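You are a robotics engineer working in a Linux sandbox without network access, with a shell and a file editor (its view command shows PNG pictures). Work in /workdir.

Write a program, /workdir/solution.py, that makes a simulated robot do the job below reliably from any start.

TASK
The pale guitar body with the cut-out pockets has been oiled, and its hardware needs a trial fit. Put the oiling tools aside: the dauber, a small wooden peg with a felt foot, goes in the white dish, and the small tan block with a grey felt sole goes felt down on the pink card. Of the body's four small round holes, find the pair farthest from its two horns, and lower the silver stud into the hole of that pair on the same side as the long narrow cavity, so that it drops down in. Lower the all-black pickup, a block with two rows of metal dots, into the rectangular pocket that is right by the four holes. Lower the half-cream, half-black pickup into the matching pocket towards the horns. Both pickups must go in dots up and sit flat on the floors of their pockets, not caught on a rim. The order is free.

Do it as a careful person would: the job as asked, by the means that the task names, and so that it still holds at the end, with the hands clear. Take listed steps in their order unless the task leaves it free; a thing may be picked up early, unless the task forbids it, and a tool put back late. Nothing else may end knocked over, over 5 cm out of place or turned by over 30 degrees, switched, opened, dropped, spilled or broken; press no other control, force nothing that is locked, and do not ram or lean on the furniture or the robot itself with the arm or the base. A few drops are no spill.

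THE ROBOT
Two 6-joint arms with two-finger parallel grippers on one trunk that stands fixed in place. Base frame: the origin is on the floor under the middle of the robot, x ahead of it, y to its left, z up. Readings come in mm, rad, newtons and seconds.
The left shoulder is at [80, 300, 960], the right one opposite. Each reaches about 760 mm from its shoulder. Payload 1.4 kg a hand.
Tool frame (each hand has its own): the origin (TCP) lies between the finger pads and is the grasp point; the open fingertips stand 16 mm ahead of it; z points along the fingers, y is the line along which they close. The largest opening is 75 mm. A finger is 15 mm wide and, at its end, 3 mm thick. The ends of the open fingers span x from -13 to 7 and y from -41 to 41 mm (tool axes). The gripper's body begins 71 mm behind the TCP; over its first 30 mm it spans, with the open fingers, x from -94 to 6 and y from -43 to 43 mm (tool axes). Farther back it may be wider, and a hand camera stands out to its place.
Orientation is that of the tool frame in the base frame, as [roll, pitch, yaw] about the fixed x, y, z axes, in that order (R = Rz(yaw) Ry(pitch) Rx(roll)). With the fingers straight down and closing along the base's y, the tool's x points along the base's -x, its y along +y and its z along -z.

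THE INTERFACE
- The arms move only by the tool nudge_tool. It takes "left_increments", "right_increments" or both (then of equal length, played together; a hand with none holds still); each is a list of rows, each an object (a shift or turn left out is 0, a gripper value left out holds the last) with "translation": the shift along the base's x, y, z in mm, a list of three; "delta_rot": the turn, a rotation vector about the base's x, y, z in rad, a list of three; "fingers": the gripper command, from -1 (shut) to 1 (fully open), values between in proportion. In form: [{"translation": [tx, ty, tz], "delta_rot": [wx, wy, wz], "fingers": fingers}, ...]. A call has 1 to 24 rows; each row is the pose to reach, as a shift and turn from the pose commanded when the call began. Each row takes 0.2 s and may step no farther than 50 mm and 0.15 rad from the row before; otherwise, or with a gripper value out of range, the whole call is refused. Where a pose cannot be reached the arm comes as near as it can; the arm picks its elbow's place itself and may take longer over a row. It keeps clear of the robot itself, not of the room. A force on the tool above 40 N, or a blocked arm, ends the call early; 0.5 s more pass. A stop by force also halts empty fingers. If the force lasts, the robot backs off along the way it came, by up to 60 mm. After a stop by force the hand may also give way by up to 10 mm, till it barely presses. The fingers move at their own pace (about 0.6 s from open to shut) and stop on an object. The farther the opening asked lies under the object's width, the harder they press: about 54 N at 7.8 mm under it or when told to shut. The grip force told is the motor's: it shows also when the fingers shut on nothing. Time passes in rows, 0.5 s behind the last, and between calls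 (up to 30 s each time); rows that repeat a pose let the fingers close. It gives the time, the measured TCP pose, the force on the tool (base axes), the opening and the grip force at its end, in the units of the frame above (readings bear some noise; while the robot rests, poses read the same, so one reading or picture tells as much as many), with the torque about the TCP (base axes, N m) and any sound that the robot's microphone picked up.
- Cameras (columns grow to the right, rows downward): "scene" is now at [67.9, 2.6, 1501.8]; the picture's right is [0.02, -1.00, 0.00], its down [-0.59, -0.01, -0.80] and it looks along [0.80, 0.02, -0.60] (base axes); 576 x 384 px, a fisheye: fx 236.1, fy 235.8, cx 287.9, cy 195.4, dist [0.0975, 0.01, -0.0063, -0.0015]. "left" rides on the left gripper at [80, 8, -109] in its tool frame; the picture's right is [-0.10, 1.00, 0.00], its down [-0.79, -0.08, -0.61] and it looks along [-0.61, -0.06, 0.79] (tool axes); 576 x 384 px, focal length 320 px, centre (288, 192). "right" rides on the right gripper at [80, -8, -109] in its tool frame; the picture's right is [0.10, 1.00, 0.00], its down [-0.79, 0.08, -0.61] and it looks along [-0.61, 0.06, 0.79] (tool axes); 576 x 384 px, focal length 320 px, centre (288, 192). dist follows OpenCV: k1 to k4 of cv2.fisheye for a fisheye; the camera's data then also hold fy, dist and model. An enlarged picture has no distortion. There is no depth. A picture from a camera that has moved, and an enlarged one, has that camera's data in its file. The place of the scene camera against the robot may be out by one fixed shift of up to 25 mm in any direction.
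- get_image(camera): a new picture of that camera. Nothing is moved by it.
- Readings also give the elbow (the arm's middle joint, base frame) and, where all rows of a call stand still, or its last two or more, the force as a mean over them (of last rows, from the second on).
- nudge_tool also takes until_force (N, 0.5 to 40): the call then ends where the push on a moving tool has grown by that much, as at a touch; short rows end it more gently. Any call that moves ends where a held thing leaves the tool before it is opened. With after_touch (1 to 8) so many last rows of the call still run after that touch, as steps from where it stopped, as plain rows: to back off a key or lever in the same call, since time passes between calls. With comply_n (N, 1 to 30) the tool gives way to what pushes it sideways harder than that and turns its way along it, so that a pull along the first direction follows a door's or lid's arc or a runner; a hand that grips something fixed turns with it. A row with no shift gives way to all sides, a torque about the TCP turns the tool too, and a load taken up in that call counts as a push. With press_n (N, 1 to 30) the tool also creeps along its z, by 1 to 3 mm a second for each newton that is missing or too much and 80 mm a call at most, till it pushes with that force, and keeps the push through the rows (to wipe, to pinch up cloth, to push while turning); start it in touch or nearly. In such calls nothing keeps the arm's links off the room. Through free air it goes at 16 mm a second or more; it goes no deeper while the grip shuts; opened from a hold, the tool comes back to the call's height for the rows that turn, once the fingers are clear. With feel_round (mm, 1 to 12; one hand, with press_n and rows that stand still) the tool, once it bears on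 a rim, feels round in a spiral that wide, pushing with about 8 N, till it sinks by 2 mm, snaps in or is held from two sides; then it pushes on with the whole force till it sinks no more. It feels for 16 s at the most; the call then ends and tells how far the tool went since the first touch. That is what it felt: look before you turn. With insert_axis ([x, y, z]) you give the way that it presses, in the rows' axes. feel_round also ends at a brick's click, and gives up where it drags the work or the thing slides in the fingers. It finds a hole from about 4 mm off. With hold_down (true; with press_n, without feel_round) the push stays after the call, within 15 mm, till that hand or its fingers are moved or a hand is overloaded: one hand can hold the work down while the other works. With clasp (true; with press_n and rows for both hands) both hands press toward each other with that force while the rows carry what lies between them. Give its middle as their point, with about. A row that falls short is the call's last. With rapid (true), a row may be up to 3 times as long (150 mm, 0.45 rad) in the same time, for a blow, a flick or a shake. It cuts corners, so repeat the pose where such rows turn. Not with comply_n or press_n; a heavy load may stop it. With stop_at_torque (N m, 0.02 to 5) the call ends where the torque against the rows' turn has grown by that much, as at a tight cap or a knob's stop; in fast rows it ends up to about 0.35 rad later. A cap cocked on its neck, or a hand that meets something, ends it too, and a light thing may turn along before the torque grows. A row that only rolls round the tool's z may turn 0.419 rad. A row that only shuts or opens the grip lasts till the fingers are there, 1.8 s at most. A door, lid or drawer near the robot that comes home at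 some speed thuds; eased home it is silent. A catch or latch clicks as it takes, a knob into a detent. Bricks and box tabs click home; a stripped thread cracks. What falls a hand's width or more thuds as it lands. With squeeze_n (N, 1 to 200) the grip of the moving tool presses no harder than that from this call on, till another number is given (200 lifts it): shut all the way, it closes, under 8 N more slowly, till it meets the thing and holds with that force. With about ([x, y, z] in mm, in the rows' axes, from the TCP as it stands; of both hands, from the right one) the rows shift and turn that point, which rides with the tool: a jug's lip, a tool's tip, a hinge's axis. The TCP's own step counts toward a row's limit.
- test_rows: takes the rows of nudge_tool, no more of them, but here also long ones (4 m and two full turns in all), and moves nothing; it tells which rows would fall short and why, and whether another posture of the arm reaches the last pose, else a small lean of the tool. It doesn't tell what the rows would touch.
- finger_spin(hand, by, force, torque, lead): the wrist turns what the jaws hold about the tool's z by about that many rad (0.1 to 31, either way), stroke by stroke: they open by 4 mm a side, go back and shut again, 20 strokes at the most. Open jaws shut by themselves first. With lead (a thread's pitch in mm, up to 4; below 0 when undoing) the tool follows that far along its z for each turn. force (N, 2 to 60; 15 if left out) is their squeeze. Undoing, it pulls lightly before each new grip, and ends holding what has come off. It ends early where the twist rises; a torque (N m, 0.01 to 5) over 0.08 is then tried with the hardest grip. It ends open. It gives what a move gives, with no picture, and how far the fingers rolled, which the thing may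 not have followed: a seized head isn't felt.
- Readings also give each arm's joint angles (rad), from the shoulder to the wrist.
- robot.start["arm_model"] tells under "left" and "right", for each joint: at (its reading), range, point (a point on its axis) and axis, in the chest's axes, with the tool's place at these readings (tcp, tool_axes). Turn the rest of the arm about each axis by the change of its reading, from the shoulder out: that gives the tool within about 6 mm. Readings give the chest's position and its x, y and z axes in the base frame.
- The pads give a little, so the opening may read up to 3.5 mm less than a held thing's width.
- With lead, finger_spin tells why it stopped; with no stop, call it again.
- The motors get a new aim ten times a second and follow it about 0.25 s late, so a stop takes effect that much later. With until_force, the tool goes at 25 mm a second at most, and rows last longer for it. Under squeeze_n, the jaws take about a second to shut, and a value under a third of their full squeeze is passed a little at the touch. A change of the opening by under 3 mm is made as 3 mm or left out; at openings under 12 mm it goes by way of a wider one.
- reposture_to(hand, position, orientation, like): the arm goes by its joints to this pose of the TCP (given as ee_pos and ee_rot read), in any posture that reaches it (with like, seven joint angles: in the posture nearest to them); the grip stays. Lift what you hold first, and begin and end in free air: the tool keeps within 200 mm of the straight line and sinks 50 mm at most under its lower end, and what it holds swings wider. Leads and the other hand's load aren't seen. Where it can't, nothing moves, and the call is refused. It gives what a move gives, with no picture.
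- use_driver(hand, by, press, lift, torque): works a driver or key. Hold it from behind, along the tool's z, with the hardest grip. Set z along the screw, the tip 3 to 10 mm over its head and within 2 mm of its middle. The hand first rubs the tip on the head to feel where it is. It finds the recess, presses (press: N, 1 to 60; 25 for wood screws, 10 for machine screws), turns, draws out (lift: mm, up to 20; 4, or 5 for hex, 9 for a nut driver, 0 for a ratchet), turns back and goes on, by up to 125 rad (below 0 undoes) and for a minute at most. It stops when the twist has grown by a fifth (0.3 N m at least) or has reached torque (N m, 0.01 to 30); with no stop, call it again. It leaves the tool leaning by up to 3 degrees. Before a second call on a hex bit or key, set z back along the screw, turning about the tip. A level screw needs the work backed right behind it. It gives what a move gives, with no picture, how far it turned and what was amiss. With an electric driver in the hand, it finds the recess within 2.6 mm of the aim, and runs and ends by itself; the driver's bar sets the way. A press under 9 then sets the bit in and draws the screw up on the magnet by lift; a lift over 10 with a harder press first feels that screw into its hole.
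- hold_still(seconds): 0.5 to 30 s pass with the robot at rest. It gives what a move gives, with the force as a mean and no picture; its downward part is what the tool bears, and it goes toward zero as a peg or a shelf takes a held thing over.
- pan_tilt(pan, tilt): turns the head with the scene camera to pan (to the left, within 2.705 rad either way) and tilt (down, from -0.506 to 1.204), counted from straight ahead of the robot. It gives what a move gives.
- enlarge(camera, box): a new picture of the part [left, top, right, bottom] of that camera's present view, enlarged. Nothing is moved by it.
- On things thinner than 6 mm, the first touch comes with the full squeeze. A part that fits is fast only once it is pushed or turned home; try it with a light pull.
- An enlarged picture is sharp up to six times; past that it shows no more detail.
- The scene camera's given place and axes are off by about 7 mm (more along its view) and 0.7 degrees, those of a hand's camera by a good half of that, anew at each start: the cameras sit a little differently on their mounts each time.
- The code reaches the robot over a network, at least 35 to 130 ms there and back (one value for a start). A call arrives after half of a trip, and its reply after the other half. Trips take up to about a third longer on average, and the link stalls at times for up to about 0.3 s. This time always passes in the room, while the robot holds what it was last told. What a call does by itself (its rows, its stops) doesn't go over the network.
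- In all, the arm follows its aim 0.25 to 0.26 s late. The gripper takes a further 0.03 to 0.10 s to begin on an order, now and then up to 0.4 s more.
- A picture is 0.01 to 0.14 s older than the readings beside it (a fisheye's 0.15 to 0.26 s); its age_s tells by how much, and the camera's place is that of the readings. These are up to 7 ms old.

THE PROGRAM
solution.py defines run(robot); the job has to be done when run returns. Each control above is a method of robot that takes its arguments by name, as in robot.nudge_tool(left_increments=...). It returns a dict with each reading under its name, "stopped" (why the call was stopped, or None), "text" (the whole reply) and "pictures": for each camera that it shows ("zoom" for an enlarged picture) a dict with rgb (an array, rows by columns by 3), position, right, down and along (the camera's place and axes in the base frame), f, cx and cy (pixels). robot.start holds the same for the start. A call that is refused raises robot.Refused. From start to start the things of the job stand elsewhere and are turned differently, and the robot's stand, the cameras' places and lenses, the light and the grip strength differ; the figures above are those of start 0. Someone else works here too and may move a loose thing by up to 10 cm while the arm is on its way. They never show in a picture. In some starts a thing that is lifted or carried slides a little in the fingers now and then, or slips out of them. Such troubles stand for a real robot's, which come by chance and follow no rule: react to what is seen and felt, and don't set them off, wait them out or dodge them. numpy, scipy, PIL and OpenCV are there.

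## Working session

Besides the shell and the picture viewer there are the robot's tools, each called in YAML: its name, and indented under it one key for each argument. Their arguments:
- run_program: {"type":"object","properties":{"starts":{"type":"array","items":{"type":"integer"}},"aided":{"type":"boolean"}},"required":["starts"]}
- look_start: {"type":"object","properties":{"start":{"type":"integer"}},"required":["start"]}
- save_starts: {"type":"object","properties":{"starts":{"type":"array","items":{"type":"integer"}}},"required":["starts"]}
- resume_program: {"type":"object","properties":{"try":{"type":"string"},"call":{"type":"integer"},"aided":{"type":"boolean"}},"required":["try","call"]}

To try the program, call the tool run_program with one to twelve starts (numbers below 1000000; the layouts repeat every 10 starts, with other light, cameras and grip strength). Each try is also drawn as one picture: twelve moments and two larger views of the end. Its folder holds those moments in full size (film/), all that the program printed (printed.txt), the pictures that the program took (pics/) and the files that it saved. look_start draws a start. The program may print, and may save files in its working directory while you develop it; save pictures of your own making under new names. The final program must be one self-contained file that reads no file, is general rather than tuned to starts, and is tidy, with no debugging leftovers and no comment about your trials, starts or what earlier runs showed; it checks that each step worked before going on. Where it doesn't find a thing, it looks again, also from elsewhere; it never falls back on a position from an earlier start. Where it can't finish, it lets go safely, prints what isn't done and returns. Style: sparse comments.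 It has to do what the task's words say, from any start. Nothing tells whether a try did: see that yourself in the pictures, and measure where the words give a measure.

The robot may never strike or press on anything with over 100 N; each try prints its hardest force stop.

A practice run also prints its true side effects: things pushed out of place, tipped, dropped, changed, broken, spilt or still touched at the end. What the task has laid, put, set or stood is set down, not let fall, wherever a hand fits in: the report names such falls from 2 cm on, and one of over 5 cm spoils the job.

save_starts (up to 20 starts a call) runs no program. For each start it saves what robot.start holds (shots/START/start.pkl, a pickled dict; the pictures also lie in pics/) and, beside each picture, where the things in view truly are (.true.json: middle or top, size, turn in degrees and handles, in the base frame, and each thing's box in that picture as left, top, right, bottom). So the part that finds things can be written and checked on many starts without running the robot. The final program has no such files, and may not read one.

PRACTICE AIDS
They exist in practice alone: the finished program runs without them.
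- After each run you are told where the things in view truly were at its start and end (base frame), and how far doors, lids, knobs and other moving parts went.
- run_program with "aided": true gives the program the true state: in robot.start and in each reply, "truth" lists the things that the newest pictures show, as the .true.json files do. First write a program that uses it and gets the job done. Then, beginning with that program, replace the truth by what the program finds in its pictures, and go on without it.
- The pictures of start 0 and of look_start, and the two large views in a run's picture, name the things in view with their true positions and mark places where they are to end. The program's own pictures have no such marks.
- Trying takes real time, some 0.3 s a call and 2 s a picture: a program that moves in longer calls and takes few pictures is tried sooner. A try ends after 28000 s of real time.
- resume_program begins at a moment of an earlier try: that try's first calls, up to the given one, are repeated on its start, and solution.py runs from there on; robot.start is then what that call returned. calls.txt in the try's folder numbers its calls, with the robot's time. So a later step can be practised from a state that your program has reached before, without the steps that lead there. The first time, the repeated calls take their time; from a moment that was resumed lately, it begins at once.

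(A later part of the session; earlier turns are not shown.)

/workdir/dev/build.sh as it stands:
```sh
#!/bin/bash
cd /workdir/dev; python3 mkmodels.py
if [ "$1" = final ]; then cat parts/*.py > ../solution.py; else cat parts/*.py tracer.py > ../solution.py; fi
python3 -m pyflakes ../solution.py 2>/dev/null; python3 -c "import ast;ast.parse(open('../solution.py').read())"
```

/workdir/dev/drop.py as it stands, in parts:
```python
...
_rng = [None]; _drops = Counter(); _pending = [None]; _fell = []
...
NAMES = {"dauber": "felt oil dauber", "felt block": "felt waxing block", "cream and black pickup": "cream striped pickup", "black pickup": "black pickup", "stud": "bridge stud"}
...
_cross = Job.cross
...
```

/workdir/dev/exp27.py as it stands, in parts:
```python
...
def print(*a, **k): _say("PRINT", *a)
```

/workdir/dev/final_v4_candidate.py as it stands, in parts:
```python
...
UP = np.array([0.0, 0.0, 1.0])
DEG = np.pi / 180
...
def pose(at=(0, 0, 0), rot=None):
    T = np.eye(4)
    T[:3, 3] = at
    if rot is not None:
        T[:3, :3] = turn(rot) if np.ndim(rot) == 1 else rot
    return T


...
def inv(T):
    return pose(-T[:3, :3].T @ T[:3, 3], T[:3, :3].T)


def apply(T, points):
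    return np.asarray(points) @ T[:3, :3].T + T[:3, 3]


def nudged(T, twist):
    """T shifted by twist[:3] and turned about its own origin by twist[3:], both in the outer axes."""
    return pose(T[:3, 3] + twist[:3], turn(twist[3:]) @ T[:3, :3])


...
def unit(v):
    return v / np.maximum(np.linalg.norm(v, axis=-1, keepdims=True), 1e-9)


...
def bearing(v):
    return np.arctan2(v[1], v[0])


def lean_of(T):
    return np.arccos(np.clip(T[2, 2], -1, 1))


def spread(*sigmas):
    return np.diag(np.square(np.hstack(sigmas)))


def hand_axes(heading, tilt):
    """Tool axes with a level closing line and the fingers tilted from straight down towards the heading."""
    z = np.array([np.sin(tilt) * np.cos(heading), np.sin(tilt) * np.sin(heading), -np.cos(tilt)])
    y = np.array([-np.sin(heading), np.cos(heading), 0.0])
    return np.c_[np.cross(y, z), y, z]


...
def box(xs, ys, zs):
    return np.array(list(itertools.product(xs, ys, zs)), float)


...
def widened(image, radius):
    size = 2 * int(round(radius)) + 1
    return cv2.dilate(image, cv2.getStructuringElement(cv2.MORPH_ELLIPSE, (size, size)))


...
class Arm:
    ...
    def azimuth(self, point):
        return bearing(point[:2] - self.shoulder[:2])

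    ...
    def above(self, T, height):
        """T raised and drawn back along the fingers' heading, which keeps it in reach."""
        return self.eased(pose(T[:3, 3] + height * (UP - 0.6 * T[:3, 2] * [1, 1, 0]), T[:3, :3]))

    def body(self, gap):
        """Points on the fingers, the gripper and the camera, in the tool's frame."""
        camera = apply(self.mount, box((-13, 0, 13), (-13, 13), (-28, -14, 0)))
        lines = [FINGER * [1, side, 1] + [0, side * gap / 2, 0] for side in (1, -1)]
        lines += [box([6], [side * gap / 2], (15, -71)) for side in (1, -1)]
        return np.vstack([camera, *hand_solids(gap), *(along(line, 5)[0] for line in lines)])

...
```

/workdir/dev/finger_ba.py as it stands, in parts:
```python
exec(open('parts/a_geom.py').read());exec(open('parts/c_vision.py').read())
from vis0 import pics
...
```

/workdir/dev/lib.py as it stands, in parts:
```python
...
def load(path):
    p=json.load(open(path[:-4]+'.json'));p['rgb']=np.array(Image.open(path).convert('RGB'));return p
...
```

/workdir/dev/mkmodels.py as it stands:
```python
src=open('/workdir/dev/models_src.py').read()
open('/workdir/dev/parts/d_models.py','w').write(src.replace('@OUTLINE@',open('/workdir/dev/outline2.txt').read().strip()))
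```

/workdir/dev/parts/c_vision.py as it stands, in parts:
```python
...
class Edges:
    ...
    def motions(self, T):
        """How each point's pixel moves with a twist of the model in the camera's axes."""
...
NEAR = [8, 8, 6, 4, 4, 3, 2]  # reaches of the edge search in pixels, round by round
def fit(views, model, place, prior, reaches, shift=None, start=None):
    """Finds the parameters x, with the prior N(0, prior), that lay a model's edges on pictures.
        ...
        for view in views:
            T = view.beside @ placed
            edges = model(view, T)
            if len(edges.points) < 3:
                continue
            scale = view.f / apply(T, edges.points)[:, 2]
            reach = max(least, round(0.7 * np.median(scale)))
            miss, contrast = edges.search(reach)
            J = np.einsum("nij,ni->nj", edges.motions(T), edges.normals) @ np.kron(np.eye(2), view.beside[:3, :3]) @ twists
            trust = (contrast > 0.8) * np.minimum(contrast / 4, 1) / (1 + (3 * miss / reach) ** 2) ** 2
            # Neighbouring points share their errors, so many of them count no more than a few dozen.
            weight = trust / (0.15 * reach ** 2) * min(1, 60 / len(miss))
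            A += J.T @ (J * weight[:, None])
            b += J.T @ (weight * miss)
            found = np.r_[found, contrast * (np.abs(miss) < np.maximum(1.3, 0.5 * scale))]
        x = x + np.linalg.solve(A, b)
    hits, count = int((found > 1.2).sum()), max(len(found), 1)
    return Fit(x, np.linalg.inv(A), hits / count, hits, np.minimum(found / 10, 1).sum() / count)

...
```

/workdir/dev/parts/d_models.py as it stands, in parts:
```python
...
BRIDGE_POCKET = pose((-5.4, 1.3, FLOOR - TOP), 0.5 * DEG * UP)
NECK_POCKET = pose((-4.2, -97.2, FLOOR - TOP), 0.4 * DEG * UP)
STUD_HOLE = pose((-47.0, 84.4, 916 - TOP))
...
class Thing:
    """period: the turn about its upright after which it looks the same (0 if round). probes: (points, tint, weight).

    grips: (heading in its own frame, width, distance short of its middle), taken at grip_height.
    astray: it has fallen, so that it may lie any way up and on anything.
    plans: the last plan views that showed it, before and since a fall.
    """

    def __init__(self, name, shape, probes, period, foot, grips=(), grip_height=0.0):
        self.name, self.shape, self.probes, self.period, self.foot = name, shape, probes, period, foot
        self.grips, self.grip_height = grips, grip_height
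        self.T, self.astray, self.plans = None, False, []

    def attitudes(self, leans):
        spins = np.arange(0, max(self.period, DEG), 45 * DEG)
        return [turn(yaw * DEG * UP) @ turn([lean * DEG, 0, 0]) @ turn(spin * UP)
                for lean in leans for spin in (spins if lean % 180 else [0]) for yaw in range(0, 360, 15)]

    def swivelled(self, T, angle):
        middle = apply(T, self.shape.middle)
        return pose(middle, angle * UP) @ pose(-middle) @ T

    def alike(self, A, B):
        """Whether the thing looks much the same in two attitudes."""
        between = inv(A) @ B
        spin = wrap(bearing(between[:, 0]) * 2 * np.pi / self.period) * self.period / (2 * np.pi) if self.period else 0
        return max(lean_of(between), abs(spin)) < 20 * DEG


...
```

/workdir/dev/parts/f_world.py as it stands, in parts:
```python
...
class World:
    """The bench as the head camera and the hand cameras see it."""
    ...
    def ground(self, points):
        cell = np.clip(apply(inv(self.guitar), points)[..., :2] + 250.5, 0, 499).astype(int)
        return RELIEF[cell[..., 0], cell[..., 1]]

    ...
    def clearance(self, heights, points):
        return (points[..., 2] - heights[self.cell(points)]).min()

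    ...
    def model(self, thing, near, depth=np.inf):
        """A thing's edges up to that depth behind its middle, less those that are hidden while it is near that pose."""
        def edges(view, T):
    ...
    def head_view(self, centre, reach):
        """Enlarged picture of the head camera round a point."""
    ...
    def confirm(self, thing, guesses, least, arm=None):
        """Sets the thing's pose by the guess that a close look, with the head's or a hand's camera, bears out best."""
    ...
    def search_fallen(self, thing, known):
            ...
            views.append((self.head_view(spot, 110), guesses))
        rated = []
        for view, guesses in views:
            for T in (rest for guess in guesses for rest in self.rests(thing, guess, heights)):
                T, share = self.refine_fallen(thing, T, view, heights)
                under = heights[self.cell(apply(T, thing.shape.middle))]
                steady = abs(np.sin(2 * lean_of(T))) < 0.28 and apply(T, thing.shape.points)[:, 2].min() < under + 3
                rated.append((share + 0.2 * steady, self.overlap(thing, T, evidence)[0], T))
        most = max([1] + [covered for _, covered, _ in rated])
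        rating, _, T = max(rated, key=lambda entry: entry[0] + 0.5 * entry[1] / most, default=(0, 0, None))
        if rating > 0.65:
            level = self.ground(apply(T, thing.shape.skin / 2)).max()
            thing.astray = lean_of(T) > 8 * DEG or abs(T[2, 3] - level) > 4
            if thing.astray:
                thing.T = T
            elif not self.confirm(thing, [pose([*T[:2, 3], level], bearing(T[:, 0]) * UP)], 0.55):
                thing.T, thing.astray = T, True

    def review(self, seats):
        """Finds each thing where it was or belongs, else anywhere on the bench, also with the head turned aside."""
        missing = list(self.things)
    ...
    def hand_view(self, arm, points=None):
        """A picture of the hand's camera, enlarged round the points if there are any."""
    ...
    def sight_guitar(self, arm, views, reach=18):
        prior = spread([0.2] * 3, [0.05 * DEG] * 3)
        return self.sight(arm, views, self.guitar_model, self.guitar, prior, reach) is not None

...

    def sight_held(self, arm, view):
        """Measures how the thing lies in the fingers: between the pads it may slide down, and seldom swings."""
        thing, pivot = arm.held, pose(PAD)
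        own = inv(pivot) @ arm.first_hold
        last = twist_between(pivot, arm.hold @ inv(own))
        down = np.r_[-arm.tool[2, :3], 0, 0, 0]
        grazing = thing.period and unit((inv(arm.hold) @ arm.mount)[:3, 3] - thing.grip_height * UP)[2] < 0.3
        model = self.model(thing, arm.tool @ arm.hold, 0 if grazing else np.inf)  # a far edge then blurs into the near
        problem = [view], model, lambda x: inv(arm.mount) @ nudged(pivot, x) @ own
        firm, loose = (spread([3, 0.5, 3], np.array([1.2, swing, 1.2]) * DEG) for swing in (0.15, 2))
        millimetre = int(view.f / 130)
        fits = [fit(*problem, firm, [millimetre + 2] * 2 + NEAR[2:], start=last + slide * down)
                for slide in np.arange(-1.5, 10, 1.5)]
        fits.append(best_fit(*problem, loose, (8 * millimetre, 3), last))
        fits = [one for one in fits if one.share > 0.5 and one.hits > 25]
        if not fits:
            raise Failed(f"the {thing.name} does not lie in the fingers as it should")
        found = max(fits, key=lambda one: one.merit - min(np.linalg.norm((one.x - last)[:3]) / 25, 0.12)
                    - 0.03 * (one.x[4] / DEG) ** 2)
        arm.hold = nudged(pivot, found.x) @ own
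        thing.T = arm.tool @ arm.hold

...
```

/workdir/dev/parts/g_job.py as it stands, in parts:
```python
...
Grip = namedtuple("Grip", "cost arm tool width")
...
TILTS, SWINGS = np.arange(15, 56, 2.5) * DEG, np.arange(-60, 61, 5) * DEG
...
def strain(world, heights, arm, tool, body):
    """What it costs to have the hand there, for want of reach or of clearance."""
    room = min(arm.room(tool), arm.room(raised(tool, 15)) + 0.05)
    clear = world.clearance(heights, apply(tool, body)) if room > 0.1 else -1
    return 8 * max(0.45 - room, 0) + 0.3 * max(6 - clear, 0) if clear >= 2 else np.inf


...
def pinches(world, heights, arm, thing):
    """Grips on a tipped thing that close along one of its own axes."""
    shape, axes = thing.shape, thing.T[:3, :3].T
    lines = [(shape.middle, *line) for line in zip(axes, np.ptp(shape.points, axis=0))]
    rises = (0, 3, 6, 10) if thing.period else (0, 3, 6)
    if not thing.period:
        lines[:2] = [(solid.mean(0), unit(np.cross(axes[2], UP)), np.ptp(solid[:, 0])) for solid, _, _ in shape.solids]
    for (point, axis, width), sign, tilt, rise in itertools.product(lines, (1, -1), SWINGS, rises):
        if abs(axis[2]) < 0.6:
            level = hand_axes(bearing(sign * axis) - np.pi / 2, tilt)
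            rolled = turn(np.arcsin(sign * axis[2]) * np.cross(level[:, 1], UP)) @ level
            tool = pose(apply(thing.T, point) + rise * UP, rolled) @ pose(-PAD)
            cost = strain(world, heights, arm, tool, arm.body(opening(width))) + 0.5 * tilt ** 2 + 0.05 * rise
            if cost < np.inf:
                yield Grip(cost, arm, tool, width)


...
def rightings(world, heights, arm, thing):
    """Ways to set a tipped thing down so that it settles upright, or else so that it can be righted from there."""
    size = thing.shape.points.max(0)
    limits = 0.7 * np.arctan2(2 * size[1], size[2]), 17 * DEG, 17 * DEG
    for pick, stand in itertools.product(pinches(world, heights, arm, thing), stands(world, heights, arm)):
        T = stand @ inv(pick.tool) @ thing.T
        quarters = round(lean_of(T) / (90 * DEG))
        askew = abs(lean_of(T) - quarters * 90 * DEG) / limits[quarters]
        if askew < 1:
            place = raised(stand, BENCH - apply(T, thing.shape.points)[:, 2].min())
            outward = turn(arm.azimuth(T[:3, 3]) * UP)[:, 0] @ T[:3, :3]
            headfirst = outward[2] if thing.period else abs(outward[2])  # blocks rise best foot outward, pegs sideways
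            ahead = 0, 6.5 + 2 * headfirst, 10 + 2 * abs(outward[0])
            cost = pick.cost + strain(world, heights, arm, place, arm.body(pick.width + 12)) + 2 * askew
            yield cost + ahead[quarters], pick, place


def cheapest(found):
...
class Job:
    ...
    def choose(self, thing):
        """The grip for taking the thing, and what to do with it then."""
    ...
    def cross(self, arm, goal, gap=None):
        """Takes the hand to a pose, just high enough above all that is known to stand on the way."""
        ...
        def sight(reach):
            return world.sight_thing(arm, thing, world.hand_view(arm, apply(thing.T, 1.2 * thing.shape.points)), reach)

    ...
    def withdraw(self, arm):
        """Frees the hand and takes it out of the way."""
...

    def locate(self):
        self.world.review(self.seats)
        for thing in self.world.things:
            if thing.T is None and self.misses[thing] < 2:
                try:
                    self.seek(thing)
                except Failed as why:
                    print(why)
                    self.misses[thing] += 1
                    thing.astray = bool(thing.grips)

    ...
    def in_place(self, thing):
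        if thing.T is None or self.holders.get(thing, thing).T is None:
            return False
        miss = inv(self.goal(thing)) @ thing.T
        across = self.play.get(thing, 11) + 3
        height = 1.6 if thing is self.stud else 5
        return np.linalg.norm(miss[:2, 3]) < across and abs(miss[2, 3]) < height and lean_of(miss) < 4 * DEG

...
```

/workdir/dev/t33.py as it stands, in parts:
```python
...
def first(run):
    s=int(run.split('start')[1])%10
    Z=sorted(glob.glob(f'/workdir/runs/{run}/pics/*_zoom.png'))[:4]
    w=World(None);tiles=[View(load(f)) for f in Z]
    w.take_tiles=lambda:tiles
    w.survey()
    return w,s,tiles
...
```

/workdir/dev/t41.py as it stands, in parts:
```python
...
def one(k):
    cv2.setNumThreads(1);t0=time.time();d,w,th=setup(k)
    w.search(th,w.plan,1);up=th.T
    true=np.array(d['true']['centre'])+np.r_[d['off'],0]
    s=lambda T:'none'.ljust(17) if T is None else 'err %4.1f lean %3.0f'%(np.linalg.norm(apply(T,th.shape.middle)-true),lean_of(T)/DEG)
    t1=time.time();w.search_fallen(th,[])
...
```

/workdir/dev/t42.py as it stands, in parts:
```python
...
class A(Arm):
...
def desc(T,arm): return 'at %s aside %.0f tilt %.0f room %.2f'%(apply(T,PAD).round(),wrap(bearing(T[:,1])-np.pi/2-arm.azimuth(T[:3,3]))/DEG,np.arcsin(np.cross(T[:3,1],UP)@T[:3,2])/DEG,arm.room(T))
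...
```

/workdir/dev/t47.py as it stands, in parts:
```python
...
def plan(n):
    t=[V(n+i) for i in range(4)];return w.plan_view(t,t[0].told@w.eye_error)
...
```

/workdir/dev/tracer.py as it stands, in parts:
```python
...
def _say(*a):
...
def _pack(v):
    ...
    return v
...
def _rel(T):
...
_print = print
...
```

View /workdir/m.png

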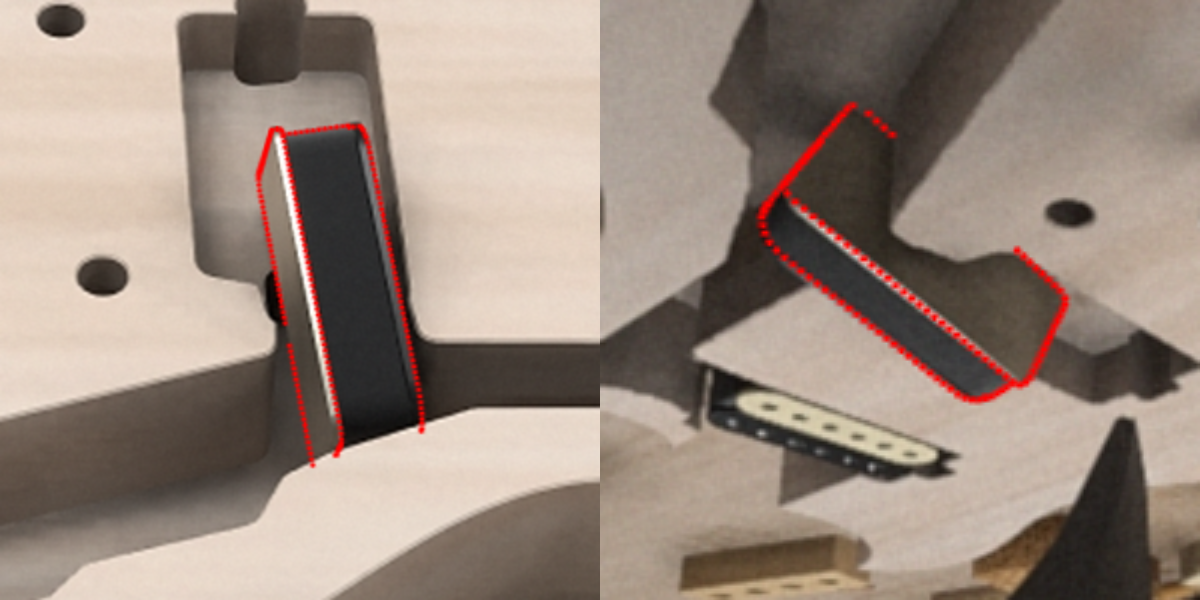

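```bash
cd /workdir/dev && python3 - <<'E'
def sub(p,a,b):
    s=open(p).read();assert s.count(a)==1,(p,a,s.count(a));open(p,'w').write(s.replace(a,b))
sub('parts/c_vision.py','''            J = np.einsum("nij,ni->nj", edges.motions(T), edges.normals) @ np.kron(np.eye(2), view.beside[:3, :3]) @ twists
''','''            J = np.einsum("nij,ni->nj", edges.motions(T), edges.normals)
            J = J @ np.kron(np.eye(2), view.beside[:3, :3]) @ twists
''')
sub('models_src.py','''    plans: the last plan views that showed it, before and since a fall.
''','''    plans: the last plan views that showed it, before and since a fall.
    guesses: the poses that the head camera alone leaves open after a fall, the likeliest first.
''')
sub('models_src.py','''        self.T, self.astray, self.plans = None, False, []
''','''        self.T, self.astray, self.plans, self.guesses = None, False, [], []
''')
p='parts/f_world.py'
sub(p,'''        most = max([1] + [covered for _, covered, _ in rated])
        rating, _, T = max(rated, key=lambda entry: entry[0] + 0.5 * entry[1] / most, default=(0, 0, None))
        if rating > 0.65:
            level = self.ground(apply(T, thing.shape.skin / 2)).max()
            thing.astray = lean_of(T) > 8 * DEG or abs(T[2, 3] - level) > 4
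            if thing.astray:
                thing.T = T
            elif not self.confirm(thing, [pose([*T[:2, 3], level], bearing(T[:, 0]) * UP)], 0.55):
                thing.T, thing.astray = T, True
''','''        most = max([1] + [covered for _, covered, _ in rated])
        rated.sort(key=lambda entry: -entry[0] - 0.5 * entry[1] / most)
        if rated and rated[0][0] > 0.65:
            T = rated[0][2]
            level = self.ground(apply(T, thing.shape.skin / 2)).max()
            thing.astray = lean_of(T) > 8 * DEG or abs(T[2, 3] - level) > 4
            if thing.astray:
                thing.T = T
            elif not self.confirm(thing, [pose([*T[:2, 3], level], bearing(T[:, 0]) * UP)], 0.55):
                thing.T, thing.astray = T, True
        thing.guesses = [T for _, _, T in rated if thing.astray]
''')
sub(p,'''    def sight_held(self, arm, view):
''','''    def sight_fallen(self, arm, thing, head):
        """Settles how a fallen thing lies by the head camera's picture and the hand's together."""
        middle, heights = pose(thing.shape.middle), -widened(-self.heights(0, but=thing), 2)
        spot = apply(thing.guesses[0], thing.shape.middle)
        self.sight_guitar(arm, [self.hand_view(arm)])
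        hand = self.hand_view(arm, spot + box(*[(-40, 40)] * 3))
        eye = head.told @ self.eye_error
        hand.beside = inv(arm.tool @ arm.mount) @ eye

        def rated(T):
            for reaches in ([12, 12] + NEAR[:-1], NEAR[4:]):
                found = fit([head, hand], self.model(thing, T), lambda x: inv(eye) @ nudged(T @ middle, x) @ inv(middle),
                            spread([5] * 3, [10 * DEG] * 3), reaches)
                T = nudged(T @ middle, found.x) @ inv(middle)
            gap = abs(self.clearance(heights, apply(T, thing.shape.skin)))
            return found.share * (found.hits > 80) - max(gap - 4, 0) / 40, T
        best = [rated(T) for T in thing.guesses if np.linalg.norm(apply(T, thing.shape.middle) - spot) < 50]
        jolts = np.random.default_rng(0).normal(size=(4, 8, 6, 6)) * np.r_[[4] * 3, [12 * DEG] * 3]
        for round_of_jolts in jolts:
            best.sort(key=lambda entry: -entry[0])
            best = [one for k, one in enumerate(best) if not any(thing.alike(one[1], T) for _, T in best[:k])][:8]
            best += [rated(nudged(T @ middle, twist) @ inv(middle))
                     for (_, T), twists in zip(best, round_of_jolts) for twist in twists]
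        rating, T = max(best, key=lambda entry: entry[0])
        if rating > 0.6:
            thing.T = T

    def sight_held(self, arm, view):
''')
p='parts/g_job.py'
sub(p,'''    shape, axes = thing.shape, thing.T[:3, :3].T
    lines = [(shape.middle, *line) for line in zip(axes, np.ptp(shape.points, axis=0))]
    rises = (0, 3, 6, 10) if thing.period else (0, 3, 6)
    if not thing.period:
        lines[:2] = [(solid.mean(0), unit(np.cross(axes[2], UP)), np.ptp(solid[:, 0])) for solid, _, _ in shape.solids]
    for (point, axis, width), sign, tilt, rise in itertools.product(lines, (1, -1), SWINGS, rises):
''','''    shape, axes, size = thing.shape, thing.T[:3, :3].T, np.ptp(thing.shape.points, axis=0)
    lines = [(shape.middle, *line, 0) for line in zip(axes, size)]
    rises = (0, 3, 6, 10) if thing.period else (0, 3, 6)
    if not thing.period:
        lines[:2] = [(solid.mean(0), unit(np.cross(axes[2], UP)), np.ptp(solid[:, 0]), 0)
                     for solid, _, _ in shape.solids]
    elif np.abs(axes[:, 2]).max() < np.cos(8 * DEG):  # propped up, it may offer only its highest corner
        corner = np.sign(axes[:, 2]) * np.maximum(size / 2 - 12, 0)
        lines += [(shape.middle + corner * others, *line, 1) for others, *line in zip(1 - np.eye(3), axes, size)]
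    for (point, axis, width, risk), sign, tilt, rise in itertools.product(lines, (1, -1), SWINGS, rises):
''')
sub(p,'''                yield Grip(cost, arm, tool, width)
''','''                yield Grip(cost + risk, arm, tool, width)
''')
sub(p,'''            cost = pick.cost + strain(world, heights, arm, place, arm.body(pick.width + 12)) + 2 * askew
            yield cost + ahead[quarters], pick, place
''','''            cost = pick.cost + strain(world, heights, arm, place, arm.body(pick.width + 12)) + 2 * askew
            on_edge = 10 * (1 - np.abs(T[2, :3]).max()) if thing.period else 0
            yield cost + on_edge + ahead[quarters], pick, place
''')
sub(p,'''    def locate(self):
        self.world.review(self.seats)
        for thing in self.world.things:
''','''    def examine(self, thing):
        """Looks at a fallen thing with a hand's camera, across the head camera's line of sight."""
        world, spot = self.world, apply(thing.guesses[0], thing.shape.middle)
        heights, options = world.heights(10), []
        for arm, aside in itertools.product(self.arms, np.arange(-60, 61, 20) * DEG):
            heading = arm.azimuth(spot) + aside
            tool = arm.above(pose(spot, hand_axes(heading, 15 * DEG)), 90)
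            cost = strain(world, heights, arm, tool, arm.body(75)) + abs(np.cos(heading - bearing(spot)))
            options.append((cost, arm, tool))
        cost, arm, tool = min(options, key=lambda option: option[0])
        if cost < np.inf:
            head = world.head_view(spot, 110)
            try:
                self.cross(arm, tool, 75)
                world.sight_fallen(arm, thing, head)
            except Failed as why:
                print(why)
            self.withdraw(arm)
        thing.guesses = []

    def locate(self):
        self.world.review(self.seats)
        for thing in self.world.things:
            if thing.guesses:
                self.examine(thing)
''')
E
python3 mkmodels.py; grep -n "guesses" parts/d_models.py
cat > t64.py <<'E'
from t42 import *
d=pickle.load(open('s129.pkl','rb'))
J=Job.__new__(Job);w=J.world=World(None);w.guitar=d['guitar'];w.plan=d['plan']
for t in w.things: t.T=d['things'][t.name]
J.arms=[A('left'),A('right')];J.dauber,J.block,J.cream,J.black,J.stud,J.dish,J.card=w.things
J.seats={J.cream:NECK_POCKET,J.black:BRIDGE_POCKET,J.stud:STUD_HOLE};J.holders={J.dauber:J.dish,J.block:J.card};J.setbacks=Counter()
for a in J.arms: a.error[:]=d['err']
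th=J.black;th.astray=True
g,things,head,eh,hand,ea,w.eye_errors=pickle.load(open('s129b.pkl','rb'));head.beside=np.eye(4)
class FA: tool=ea;mount=np.eye(4)
w.sight_guitar=lambda *a:True;w.hand_view=lambda *a:hand;th.guesses=[th.T]
t0=time.time();w.sight_fallen(FA,th,head);print(time.time()-t0,apply(th.T,th.shape.middle),lean_of(th.T)/DEG,np.arcsin(th.T[2,0])/DEG)
H=w.heights(2,but=th);print([len(list(pinches(w,H,a,th))) for a in J.arms])
t0=time.time();p,s=J.choose(th);print(s.func.__name__,p.arm.side,p.width,p.cost,desc(p.tool,p.arm),'->',desc(s.args[1],p.arm),time.time()-t0)
T=s.args[1]@inv(p.tool)@th.T;print(T)
E
time python3 t64.py
```

```text
84:    guesses: the poses that the head camera alone leaves open after a fall, the likeliest first.
90:        self.T, self.astray, self.plans, self.guesses = None, False, [], []
6.173953294754028 [537.   -54.51 937.02] 85.18645244585149 21.9563981779945
[6, 14]
lay right 16.799999999999997 1.686578169619359 at [554. -51. 960.] aside -19 tilt 35 room 0.51 -> at [ 448. -444.  933.] aside -90 tilt 15 room 0.45 25.012465476989746
[[  -0.35    0.01   -0.94  465.84]
 [  -0.94    0.03    0.35 -424.79]
 [   0.04    1.      0.    917.91]
 [   0.      0.      0.      1.  ]]
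real	0m33.778s
user	0m33.197s
sys	0m0.224s
```

```bash
cd /workdir && grep -h "send" runs/0[5-7]*_start20*/trace.txt | grep -o "gap [0-9.]*" | awk '$2>15 && $2<22{print $2}' | sort -n | uniq -c | tr '\n' ';'; echo; grep -h "did not close" runs/*/printed.txt | sort | uniq -c; tail -45 runs/074_start203/solution.py | cut -c1-220
```

```text
      9 15.9;     38 16.0;     34 16.1;     54 16.2;     53 16.3;     10 16.4;     33 19.0;     22 19.1;
            for r in rows[max(k - 1, 0):]: r["fingers"] = float(min((self.gap + 5) / 37.5 - 1, 1))
            self.state = self.robot.nudge_tool(**{self.side + "_increments": rows})
            _fell.append((self.held, self.tool))
            self.command(self.reading, [self.reading] * 2); self.command(self.reading, [self.reading] * 2, 0)
            raise Failed("DROP")
    return _send(self, poses, gap)
Arm.send = send
def _true(job, th):
    t = job.robot.get_image(camera="scene").get("truth") or []
    if isinstance(t, dict): t = t["things"]
    return next((x for x in t if x["name"] == NAMES[th.name]), None)
WHICH = {"felt block", "cream and black pickup", "black pickup"}
_init = Job.__init__
def init(self, robot):
    _init(self, robot); self.order.remove(self.stud)
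Job.__init__ = init
_choose = Job.choose
def choose(self, th):
    if th.astray or _drops[th]:
        t = _true(self, th)
        m = apply(th.T, th.shape.middle) - self.world.guitar[:3, 3] * [1, 1, 0]
        g = self.robot.get_image(camera="scene").get("truth") or []
        g = next((x for x in (g["things"] if isinstance(g, dict) else g) if x["name"] == "guitar body"), None)
        if t and g: _say("PRINT TRUE", th.name[:6], "tilt", t["tilt"], "est %.0f" % (lean_of(th.T) / DEG), "err", m + np.array(g["centre"]) * [1, 1, 0] - t["centre"])
        _print(th.name[:5], t and t["tilt"], end="; ")
    return _choose(self, th)
Job.choose = choose
def print(*a, **k): _say("PRINT", *a)
_forced = Counter()
_rightings = rightings
def rightings(world, heights, arm, thing):
    _forced[thing] += 1
    return iter(()) if _forced[thing] <= 0 else _rightings(world, heights, arm, thing)
_drags = Job.drags
def drags(self, th, heights):
    o = list(_drags(self, th, heights))
    return o[:1] if th is self.black and th.astray else o
Job.drags = drags
_cross0 = Job.cross
def cross(self, arm, goal, gap=None):
    if arm.held and _drops[arm.held] < DROPS and arm.held.name in WHICH:
        arm.move(raised(arm.tool, 30))
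        arm.move(nudged(arm.tool, np.r_[0, 0, 30, arm.tool[:3, 2] * 0.0 + np.cross(arm.tool[:3, 1], UP) * 0.6]))
    return _cross0(self, arm, goal, gap)
Job.cross = cross
```

```bash
cd /workdir/dev && python3 - <<'E'
def sub(p,a,b):
    s=open(p).read();assert s.count(a)==1,(p,a,s.count(a));open(p,'w').write(s.replace(a,b))
sub('parts/g_job.py','thing.T[:3, :3].T, np.ptp(thing.shape.points, axis=0)\n','thing.T[:3, :3].T, thing.shape.points.max(0) * [2, 2, 1]\n')
E
cat > exp31.py <<'E'


# ======== experiment: let the pickups fall near their pockets
LIMIT = {"cream and black pickup": 1, "black pickup": 2}
WHICH = set()
_aim = [None]
_put = Job.put
def put(self, grip, spot=None):
    _aim[0] = spot is None and _drops[grip.arm.held] < LIMIT.get(grip.arm.held.name, 0)
    try: return _put(self, grip, spot)
    finally: _aim[0] = None
Job.put = put
def cross(self, arm, goal, gap=None):
    if _rng[0] is None: _rng[0] = np.random.default_rng(int(abs(self.world.guitar[:3, 3].sum()) * 1000))
    if arm.held and _aim[0]:
        _aim[0] = None; _drops[arm.held] += 1
        d = np.linalg.norm((goal - arm.tool)[:2, 3])
        _pending[0] = (arm.tool[:3, 3].copy(), max(d - _rng[0].uniform(22, 65), 0.3 * d))
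    try: return _cross(self, arm, goal, gap)
    finally: _pending[0] = None
Job.cross = cross
_init = Job.__init__
def init(self, robot):
    _init(self, robot); self.order.remove(self.stud); _J[0] = self
_J = [None]
Job.__init__ = init
def _truth_of(job, th):
    g = job.robot.get_image(camera="scene").get("truth") or []
    g = g["things"] if isinstance(g, dict) else g
    t, g = (next((x for x in g if x["name"] == n), None) for n in (NAMES[th.name], "guitar body"))
    if t and g: return dict(t, at=np.array(t["centre"]) + (job.world.guitar[:3, 3] - g["centre"]) * [1, 1, 0])
_choose = Job.choose
def choose(self, th):
    if th.astray or _drops[th]:
        t = _truth_of(self, th)
        if t: _say("PRINT TRUE", th.name[:6], "tilt", t["tilt"], "at", apply(inv(self.world.guitar), t["at"]), "est %.0f" % (lean_of(th.T) / DEG), "err", apply(th.T, th.shape.middle) - t["at"])
        _print(th.name[:5], t and t["tilt"], end="; ")
    return _choose(self, th)
Job.choose = choose
_sf = World.sight_fallen; _ex = Job.examine; _k = [0]; _t = [None]
def examine(self, th):
    _t[0] = _truth_of(self, th); return _ex(self, th)
Job.examine = examine
def sight_fallen(self, arm, th, head):
    got = []; hv = self.hand_view; before = th.T; things = {t.name: t.T for t in self.things}
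    self.hand_view = lambda *a: (got.append(hv(*a)), got[-1])[1]
    try: _sf(self, arm, th, head)
    finally: del self.hand_view
    _k[0] += 1
    _pk.dump(dict(name=th.name, guitar=self.guitar, eye_error=self.eye_error, things=things, guesses=th.guesses, head=_pack(head), hand=_pack(got[-1]), wide=_pack(got[0]), ea=arm.tool @ arm.mount, true=_t[0], after=th.T, plan=_pack(self.plan), tint=np.float16(self.plan.tint), errs=[a.error for a in _J[0].arms]), open("two_%d.pkl" % _k[0], "wb"))
    _say("PRINT TWO", _k[0], th.name[:6], before is not None and _rel(before), "->", th.T is not None and _rel(th.T))
World.sight_fallen = sight_fallen
def print(*a, **k): _say("PRINT", *a)
_run2 = run
def run(robot):
    _run2(robot); _print("UNDONE", [t.name for t in _J[0].order if not _J[0].in_place(t)])
E
./build.sh && cat drop.py exp31.py >> ../solution.py && python3 -c "import ast;ast.parse(open('/workdir/solution.py').read())"
```

```text
(no output)
```

run_program:
  starts: [210,212,213,215,218,219]
  aided: true

```text
start 210: the program ran to its end; ended at 1199 s after 684 calls; force stops 0; side effects: none; picture: runs/078_start210/film.png
truly, at the start (base frame, mm): bridge stud middle [600.0, -250.0, 918.0], turned -90.0 degrees; lower tailpiece hole top [572.0, 28.0, 916.0], turned -15.0 degrees; felt oil dauber middle [614.0, -163.0, 943.0], turned -90.0 degrees; white oil dish middle [670.0, -356.0, 918.0], turned 178.0 degrees; felt waxing block middle [580.0, 140.0, 958.0], turned -90.0 degrees; build card middle [491.0, 444.0, 901.0], turned -108.0 degrees; black pickup middle [562.0, 267.0, 910.0], turned 22.0 degrees; bridge pickup pocket top [613.0, -55.0, 924.0], turned -90.0 degrees; cream striped pickup middle [510.0, -270.0, 910.0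], turned -90.0 degrees; neck pickup pocket top [614.0, -153.0, 924.0], turned -90.0 degrees; tool drawer middle [650.0, 370.0, 740.0], slid to 0.0 (shut 0.0, open 360.0); hardware drawer middle [650.0, -410.0, 740.0], slid to 0.0 (shut 0.0, open 360.0); drilled stud holder middle [755.0, -400.0, 911.0], turned -108.0 degrees; guitar body middle [619.0, -56.0, 921.0], turned -90.0 degrees; clamp drawer middle [650.0, -20.0, 740.0], slid to 0.0 (shut 0.0, open 360.0)
truly, at the end (base frame, mm): lower tailpiece hole top [572.0, 28.0, 916.0], turned -15.0 degrees; felt oil dauber middle [671.0, -356.0, 936.0], turned -109.0 degrees; white oil dish middle [670.0, -356.0, 918.0], turned 178.0 degrees; felt waxing block middle [493.0, 443.0, 918.0], turned -109.0 degrees; build card middle [492.0, 445.0, 901.0], turned -108.0 degrees; black pickup middle [614.0, -55.0, 934.0], turned 91.0 degrees; bridge pickup pocket top [613.0, -55.0, 924.0], turned -90.0 degrees; cream striped pickup middle [615.0, -156.0, 934.0], turned -89.0 degrees; neck pickup pocket top [614.0, -153.0, 924.0], turned -90.0 degrees
truly, parts that move: tool drawer slides from 0 (shut) to 360 (open) mm: 0 at the start, 0 to 0 on the way, 0 at the end; hardware drawer slides from 0 (shut) to 360 (open) mm: 0 at the start, 0 to 0 on the way, 0 at the end; clamp drawer slides from 0 (shut) to 360 (open) mm: 0 at the start, 0 to 0 on the way, 0 at the end; maple board middle fret slides from 0 (shut) to 2 (open) mm: 0 at the start, 0 to 0 on the way, 0 at the end; rosewood board middle fret slides from 0 (shut) to 2 (open) mm: 0 at the start, 0 to 0 on the way, 0 at the end; bench scale tare button slides from 0 (shut) to 2 (open) mm: -0 at the start, -0 to -0 on the way, -0 at the end
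cream None; cream None; cream None; cream None; cream None; black None; black None; UNDONE []

start 212: the program ran to its end; ended at 876 s after 566 calls; force stops 0; side effects: none; picture: runs/078_start212/film.png
truly, at the start (base frame, mm): lower tailpiece hole top [522.0, 28.0, 916.0], turned -15.0 degrees; felt oil dauber middle [564.0, -163.0, 943.0], turned -90.0 degrees; felt waxing block middle [530.0, 140.0, 958.0], turned -90.0 degrees; black pickup middle [474.0, 311.0, 910.0], turned -49.0 degrees; bridge pickup pocket top [563.0, -55.0, 924.0], turned -90.0 degrees; cream striped pickup middle [460.0, -270.0, 910.0], turned -90.0 degrees; neck pickup pocket top [564.0, -153.0, 924.0], turned -90.0 degrees; tool drawer middle [600.0, 370.0, 740.0], slid to 0.0 (shut 0.0, open 360.0); hardware drawer middle [600.0, -410.0, 740.0], slid to 0.0 (shut 0.0, open 360.0); guitar body middle [569.0, -56.0, 921.0], turned -90.0 degrees; drilled stud holder middle [705.0, -400.0, 911.0], turned -108.0 degrees; clamp drawer middle [600.0, -20.0, 740.0], slid to 0.0 (shut 0.0, open 360.0)
truly, at the end (base frame, mm): lower tailpiece hole top [522.0, 28.0, 916.0], turned -15.0 degrees; felt oil dauber middle [539.0, -421.0, 936.0], turned -118.0 degrees; white oil dish middle [538.0, -420.0, 918.0], turned -34.0 degrees; felt waxing block middle [543.0, 435.0, 918.0], turned -59.0 degrees; build card middle [544.0, 436.0, 901.0], turned -59.0 degrees; black pickup middle [564.0, -58.0, 934.0], turned -88.0 degrees; bridge pickup pocket top [563.0, -55.0, 924.0], turned -90.0 degrees; cream striped pickup middle [566.0, -154.0, 934.0], turned 91.0 degrees; neck pickup pocket top [564.0, -153.0, 924.0], turned -90.0 degrees; wooden mallet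 middle [712.0, 505.0, 930.0], turned 88.0 degrees
truly, parts that move: tool drawer slides from 0 (shut) to 360 (open) mm: 0 at the start, 0 to 0 on the way, 0 at the end; hardware drawer slides from 0 (shut) to 360 (open) mm: 0 at the start, 0 to 0 on the way, 0 at the end; clamp drawer slides from 0 (shut) to 360 (open) mm: 0 at the start, 0 to 0 on the way, 0 at the end; maple board middle fret slides from 0 (shut) to 2 (open) mm: 0 at the start, 0 to 0 on the way, 0 at the end; rosewood board middle fret slides from 0 (shut) to 2 (open) mm: 0 at the start, 0 to 0 on the way, 0 at the end; bench scale tare button slides from 0 (shut) to 2 (open) mm: -0 at the start, -0 to -0 on the way, -0 at the end
cream None; cream None; cream None; black None; black None; UNDONE []

start 213: the program ran to its end; ended at 1800 s after 893 calls; force stops 0; side effects: none; picture: runs/078_start213/film.png
truly, at the start (base frame, mm): bridge stud middle [600.0, -200.0, 918.0], turned -90.0 degrees; lower tailpiece hole top [572.0, 78.0, 916.0], turned -15.0 degrees; felt oil dauber middle [614.0, -113.0, 943.0], turned -90.0 degrees; white oil dish middle [636.0, -332.0, 918.0], turned 49.0 degrees; felt waxing block middle [580.0, 190.0, 958.0], turned -90.0 degrees; build card middle [488.0, 367.0, 901.0], turned -72.0 degrees; bridge pickup pocket top [613.0, -5.0, 924.0], turned -90.0 degrees; cream striped pickup middle [510.0, -220.0, 910.0], turned -90.0 degrees; neck pickup pocket top [614.0, -103.0, 924.0], turned -90.0 degrees; hardware drawer middle [650.0, -360.0, 740.0], slid to 0.0 (shut 0.0, open 360.0); tool drawer middle [650.0, 420.0, 740.0], slid to 0.0 (shut 0.0, open 360.0); guitar body middle [619.0, -6.0, 921.0], turned -90.0 degrees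; drilled stud holder middle [755.0, -350.0, 911.0], turned -108.0 degrees; clamp drawer middle [650.0, 30.0, 740.0], slid to 0.0 (shut 0.0, open 360.0)
truly, at the end (base frame, mm): lower tailpiece hole top [572.0, 78.0, 916.0], turned -15.0 degrees; felt oil dauber middle [639.0, -332.0, 936.0], turned -111.0 degrees; white oil dish middle [636.0, -332.0, 918.0], turned 49.0 degrees; felt waxing block middle [490.0, 366.0, 918.0], turned -72.0 degrees; build card middle [488.0, 367.0, 901.0], turned -72.0 degrees; black pickup middle [614.0, -4.0, 934.0], turned 91.0 degrees; bridge pickup pocket top [613.0, -5.0, 924.0], turned -90.0 degrees; cream striped pickup middle [491.0, -416.0, 910.0], turned -131.0 degrees; neck pickup pocket top [614.0, -103.0, 924.0], turned -90.0 degrees
truly, parts that move: hardware drawer slides from 0 (shut) to 360 (open) mm: 0 at the start, 0 to 0 on the way, 0 at the end; tool drawer slides from 0 (shut) to 360 (open) mm: 0 at the start, 0 to 0 on the way, 0 at the end; clamp drawer slides from 0 (shut) to 360 (open) mm: 0 at the start, 0 to 0 on the way, 0 at the end; maple board middle fret slides from 0 (shut) to 2 (open) mm: 0 at the start, 0 to 0 on the way, 0 at the end; rosewood board middle fret slides from 0 (shut) to 2 (open) mm: 0 at the start, 0 to 0 on the way, 0 at the end; bench scale tare button slides from 0 (shut) to 2 (open) mm: -0 at the start, -0 to -0 on the way, -0 at the end
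cream None; cream None; cream None; cream None; cream None; cream None; cream None; cream None; cream None; cream None; cream None; black None; black None; UNDONE ['cream and black pickup']

start 215: the program ran to its end; ended at 1307 s after 711 calls; force stops 0; side effects: none; picture: runs/078_start215/film.png
truly, at the start (base frame, mm): lower tailpiece hole top [522.0, 28.0, 916.0], turned -15.0 degrees; felt oil dauber middle [564.0, -163.0, 943.0], turned -90.0 degrees; white oil dish middle [591.0, -431.0, 918.0], turned -80.0 degrees; felt waxing block middle [530.0, 140.0, 958.0], turned -90.0 degrees; build card middle [439.0, 428.0, 901.0], turned 177.0 degrees; black pickup middle [468.0, 315.0, 910.0], turned 127.0 degrees; bridge pickup pocket top [563.0, -55.0, 924.0], turned -90.0 degrees; cream striped pickup middle [460.0, -270.0, 910.0], turned -90.0 degrees; neck pickup pocket top [564.0, -153.0, 924.0], turned -90.0 degrees; tool drawer middle [600.0, 370.0, 740.0], slid to 0.0 (shut 0.0, open 360.0); hardware drawer middle [600.0, -410.0, 740.0], slid to 0.0 (shut 0.0, open 360.0); guitar body middle [569.0, -56.0, 921.0], turned -90.0 degrees; drilled stud holder middle [705.0, -400.0, 911.0], turned -108.0 degrees; clamp drawer middle [600.0, -20.0, 740.0], slid to 0.0 (shut 0.0, open 360.0)
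truly, at the end (base frame, mm): lower tailpiece hole top [522.0, 28.0, 916.0], turned -15.0 degrees; felt oil dauber middle [592.0, -433.0, 936.0], turned -118.0 degrees; white oil dish middle [591.0, -431.0, 918.0], turned -79.0 degrees; felt waxing block middle [439.0, 429.0, 918.0], turned -3.0 degrees; build card middle [439.0, 428.0, 901.0], turned 177.0 degrees; black pickup middle [565.0, -57.0, 934.0], turned 92.0 degrees; bridge pickup pocket top [563.0, -55.0, 924.0], turned -90.0 degrees; cream striped pickup middle [567.0, -153.0, 934.0], turned 91.0 degrees; neck pickup pocket top [564.0, -153.0, 924.0], turned -90.0 degrees
truly, parts that move: tool drawer slides from 0 (shut) to 360 (open) mm: 0 at the start, 0 to 0 on the way, 0 at the end; hardware drawer slides from 0 (shut) to 360 (open) mm: 0 at the start, 0 to 0 on the way, 0 at the end; clamp drawer slides from 0 (shut) to 360 (open) mm: 0 at the start, 0 to 0 on the way, 0 at the end; maple board middle fret slides from 0 (shut) to 2 (open) mm: 0 at the start, 0 to 0 on the way, 0 at the end; bench scale tare button slides from 0 (shut) to 2 (open) mm: -0 at the start, -0 to -0 on the way, -0 at the end
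cream None; cream None; cream None; cream None; cream None; cream None; cream None; black None; black None; UNDONE []

start 218: the program ran to its end; ended at 913 s after 560 calls; force stops 0; side effects: none; picture: runs/078_start218/film.png
truly, at the start (base frame, mm): lower tailpiece hole top [522.0, 78.0, 916.0], turned -15.0 degrees; felt oil dauber middle [564.0, -113.0, 943.0], turned -90.0 degrees; white oil dish middle [584.0, -450.0, 918.0], turned 3.0 degrees; felt waxing block middle [530.0, 190.0, 958.0], turned -90.0 degrees; build card middle [447.0, 302.0, 901.0], turned 76.0 degrees; black pickup middle [559.0, 351.0, 910.0], turned 31.0 degrees; bridge pickup pocket top [563.0, -5.0, 924.0], turned -90.0 degrees; cream striped pickup middle [460.0, -220.0, 910.0], turned -90.0 degrees; neck pickup pocket top [564.0, -103.0, 924.0], turned -90.0 degrees; hardware drawer middle [600.0, -360.0, 740.0], slid to 0.0 (shut 0.0, open 360.0); tool drawer middle [600.0, 420.0, 740.0], slid to 0.0 (shut 0.0, open 360.0); guitar body middle [569.0, -6.0, 921.0], turned -90.0 degrees; drilled stud holder middle [705.0, -350.0, 911.0], turned -108.0 degrees; clamp drawer middle [600.0, 30.0, 740.0], slid to 0.0 (shut 0.0, open 360.0)
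truly, at the end (base frame, mm): bridge stud middle [637.0, -200.0, 906.0], turned 16.0 degrees; lower tailpiece hole top [522.0, 78.0, 916.0], turned -15.0 degrees; felt oil dauber middle [585.0, -448.0, 936.0], turned -126.0 degrees; white oil dish middle [584.0, -450.0, 918.0], turned 3.0 degrees; felt waxing block middle [449.0, 302.0, 918.0], turned -104.0 degrees; build card middle [447.0, 302.0, 901.0], turned 76.0 degrees; black pickup middle [563.0, -3.0, 934.0], turned 90.0 degrees; bridge pickup pocket top [563.0, -5.0, 924.0], turned -90.0 degrees; cream striped pickup middle [565.0, -104.0, 934.0], turned -89.0 degrees; neck pickup pocket top [564.0, -103.0, 924.0], turned -90.0 degrees; wooden mallet middle [712.0, 555.0, 930.0], turned 88.0 degrees
truly, parts that move: hardware drawer slides from 0 (shut) to 360 (open) mm: 0 at the start, 0 to 0 on the way, 0 at the end; tool drawer slides from 0 (shut) to 360 (open) mm: 0 at the start, 0 to 0 on the way, 0 at the end; clamp drawer slides from 0 (shut) to 360 (open) mm: 0 at the start, 0 to 0 on the way, 0 at the end; maple board middle fret slides from 0 (shut) to 2 (open) mm: 0 at the start, 0 to 0 on the way, 0 at the end; rosewood board middle fret slides from 0 (shut) to 2 (open) mm: 0 at the start, 0 to 0 on the way, 0 at the end; bench scale tare button slides from 0 (shut) to 2 (open) mm: -0 at the start, -0 to -0 on the way, -0 at the end
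cream None; cream None; cream None; black None; black None; UNDONE []

start 219: the program ran to its end; ended at 778 s after 534 calls; force stops 0; side effects: none; picture: runs/078_start219/film.png
truly, at the start (base frame, mm): bridge stud middle [550.0, -250.0, 918.0], turned -90.0 degrees; lower tailpiece hole top [522.0, 28.0, 916.0], turned -15.0 degrees; felt oil dauber middle [564.0, -163.0, 943.0], turned -90.0 degrees; white oil dish middle [547.0, -370.0, 918.0], turned -52.0 degrees; felt waxing block middle [530.0, 140.0, 958.0], turned -90.0 degrees; build card middle [447.0, 485.0, 901.0], turned -134.0 degrees; black pickup middle [469.0, 287.0, 910.0], turned -159.0 degrees; bridge pickup pocket top [563.0, -55.0, 924.0], turned -90.0 degrees; cream striped pickup middle [460.0, -270.0, 910.0], turned -90.0 degrees; neck pickup pocket top [564.0, -153.0, 924.0], turned -90.0 degrees; tool drawer middle [600.0, 370.0, 740.0], slid to 0.0 (shut 0.0, open 360.0); hardware drawer middle [600.0, -410.0, 740.0], slid to 0.0 (shut 0.0, open 360.0); guitar body middle [569.0, -56.0, 921.0], turned -90.0 degrees; drilled stud holder middle [705.0, -400.0, 911.0], turned -108.0 degrees; clamp drawer middle [600.0, -20.0, 740.0], slid to 0.0 (shut 0.0, open 360.0)
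truly, at the end (base frame, mm): lower tailpiece hole top [522.0, 28.0, 916.0], turned -15.0 degrees; felt oil dauber middle [549.0, -370.0, 936.0], turned -114.0 degrees; white oil dish middle [547.0, -370.0, 918.0], turned -52.0 degrees; felt waxing block middle [449.0, 484.0, 918.0], turned -133.0 degrees; build card middle [447.0, 485.0, 901.0], turned -134.0 degrees; black pickup middle [564.0, -56.0, 934.0], turned 91.0 degrees; bridge pickup pocket top [563.0, -55.0, 924.0], turned -90.0 degrees; cream striped pickup middle [566.0, -154.0, 934.0], turned -89.0 degrees; neck pickup pocket top [564.0, -153.0, 924.0], turned -90.0 degrees
truly, parts that move: tool drawer slides from 0 (shut) to 360 (open) mm: 0 at the start, 0 to 0 on the way, 0 at the end; hardware drawer slides from 0 (shut) to 360 (open) mm: 0 at the start, 0 to 0 on the way, 0 at the end; clamp drawer slides from 0 (shut) to 360 (open) mm: 0 at the start, 0 to 0 on the way, 0 at the end; maple board middle fret slides from 0 (shut) to 2 (open) mm: 0 at the start, 0 to 0 on the way, 0 at the end; rosewood board middle fret slides from 0 (shut) to 2 (open) mm: 0 at the start, 0 to 0 on the way, 0 at the end; bench scale tare button slides from 0 (shut) to 2 (open) mm: -0 at the start, -0 to -0 on the way, -0 at the end
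cream None; cream None; black None; black None; UNDONE []
```

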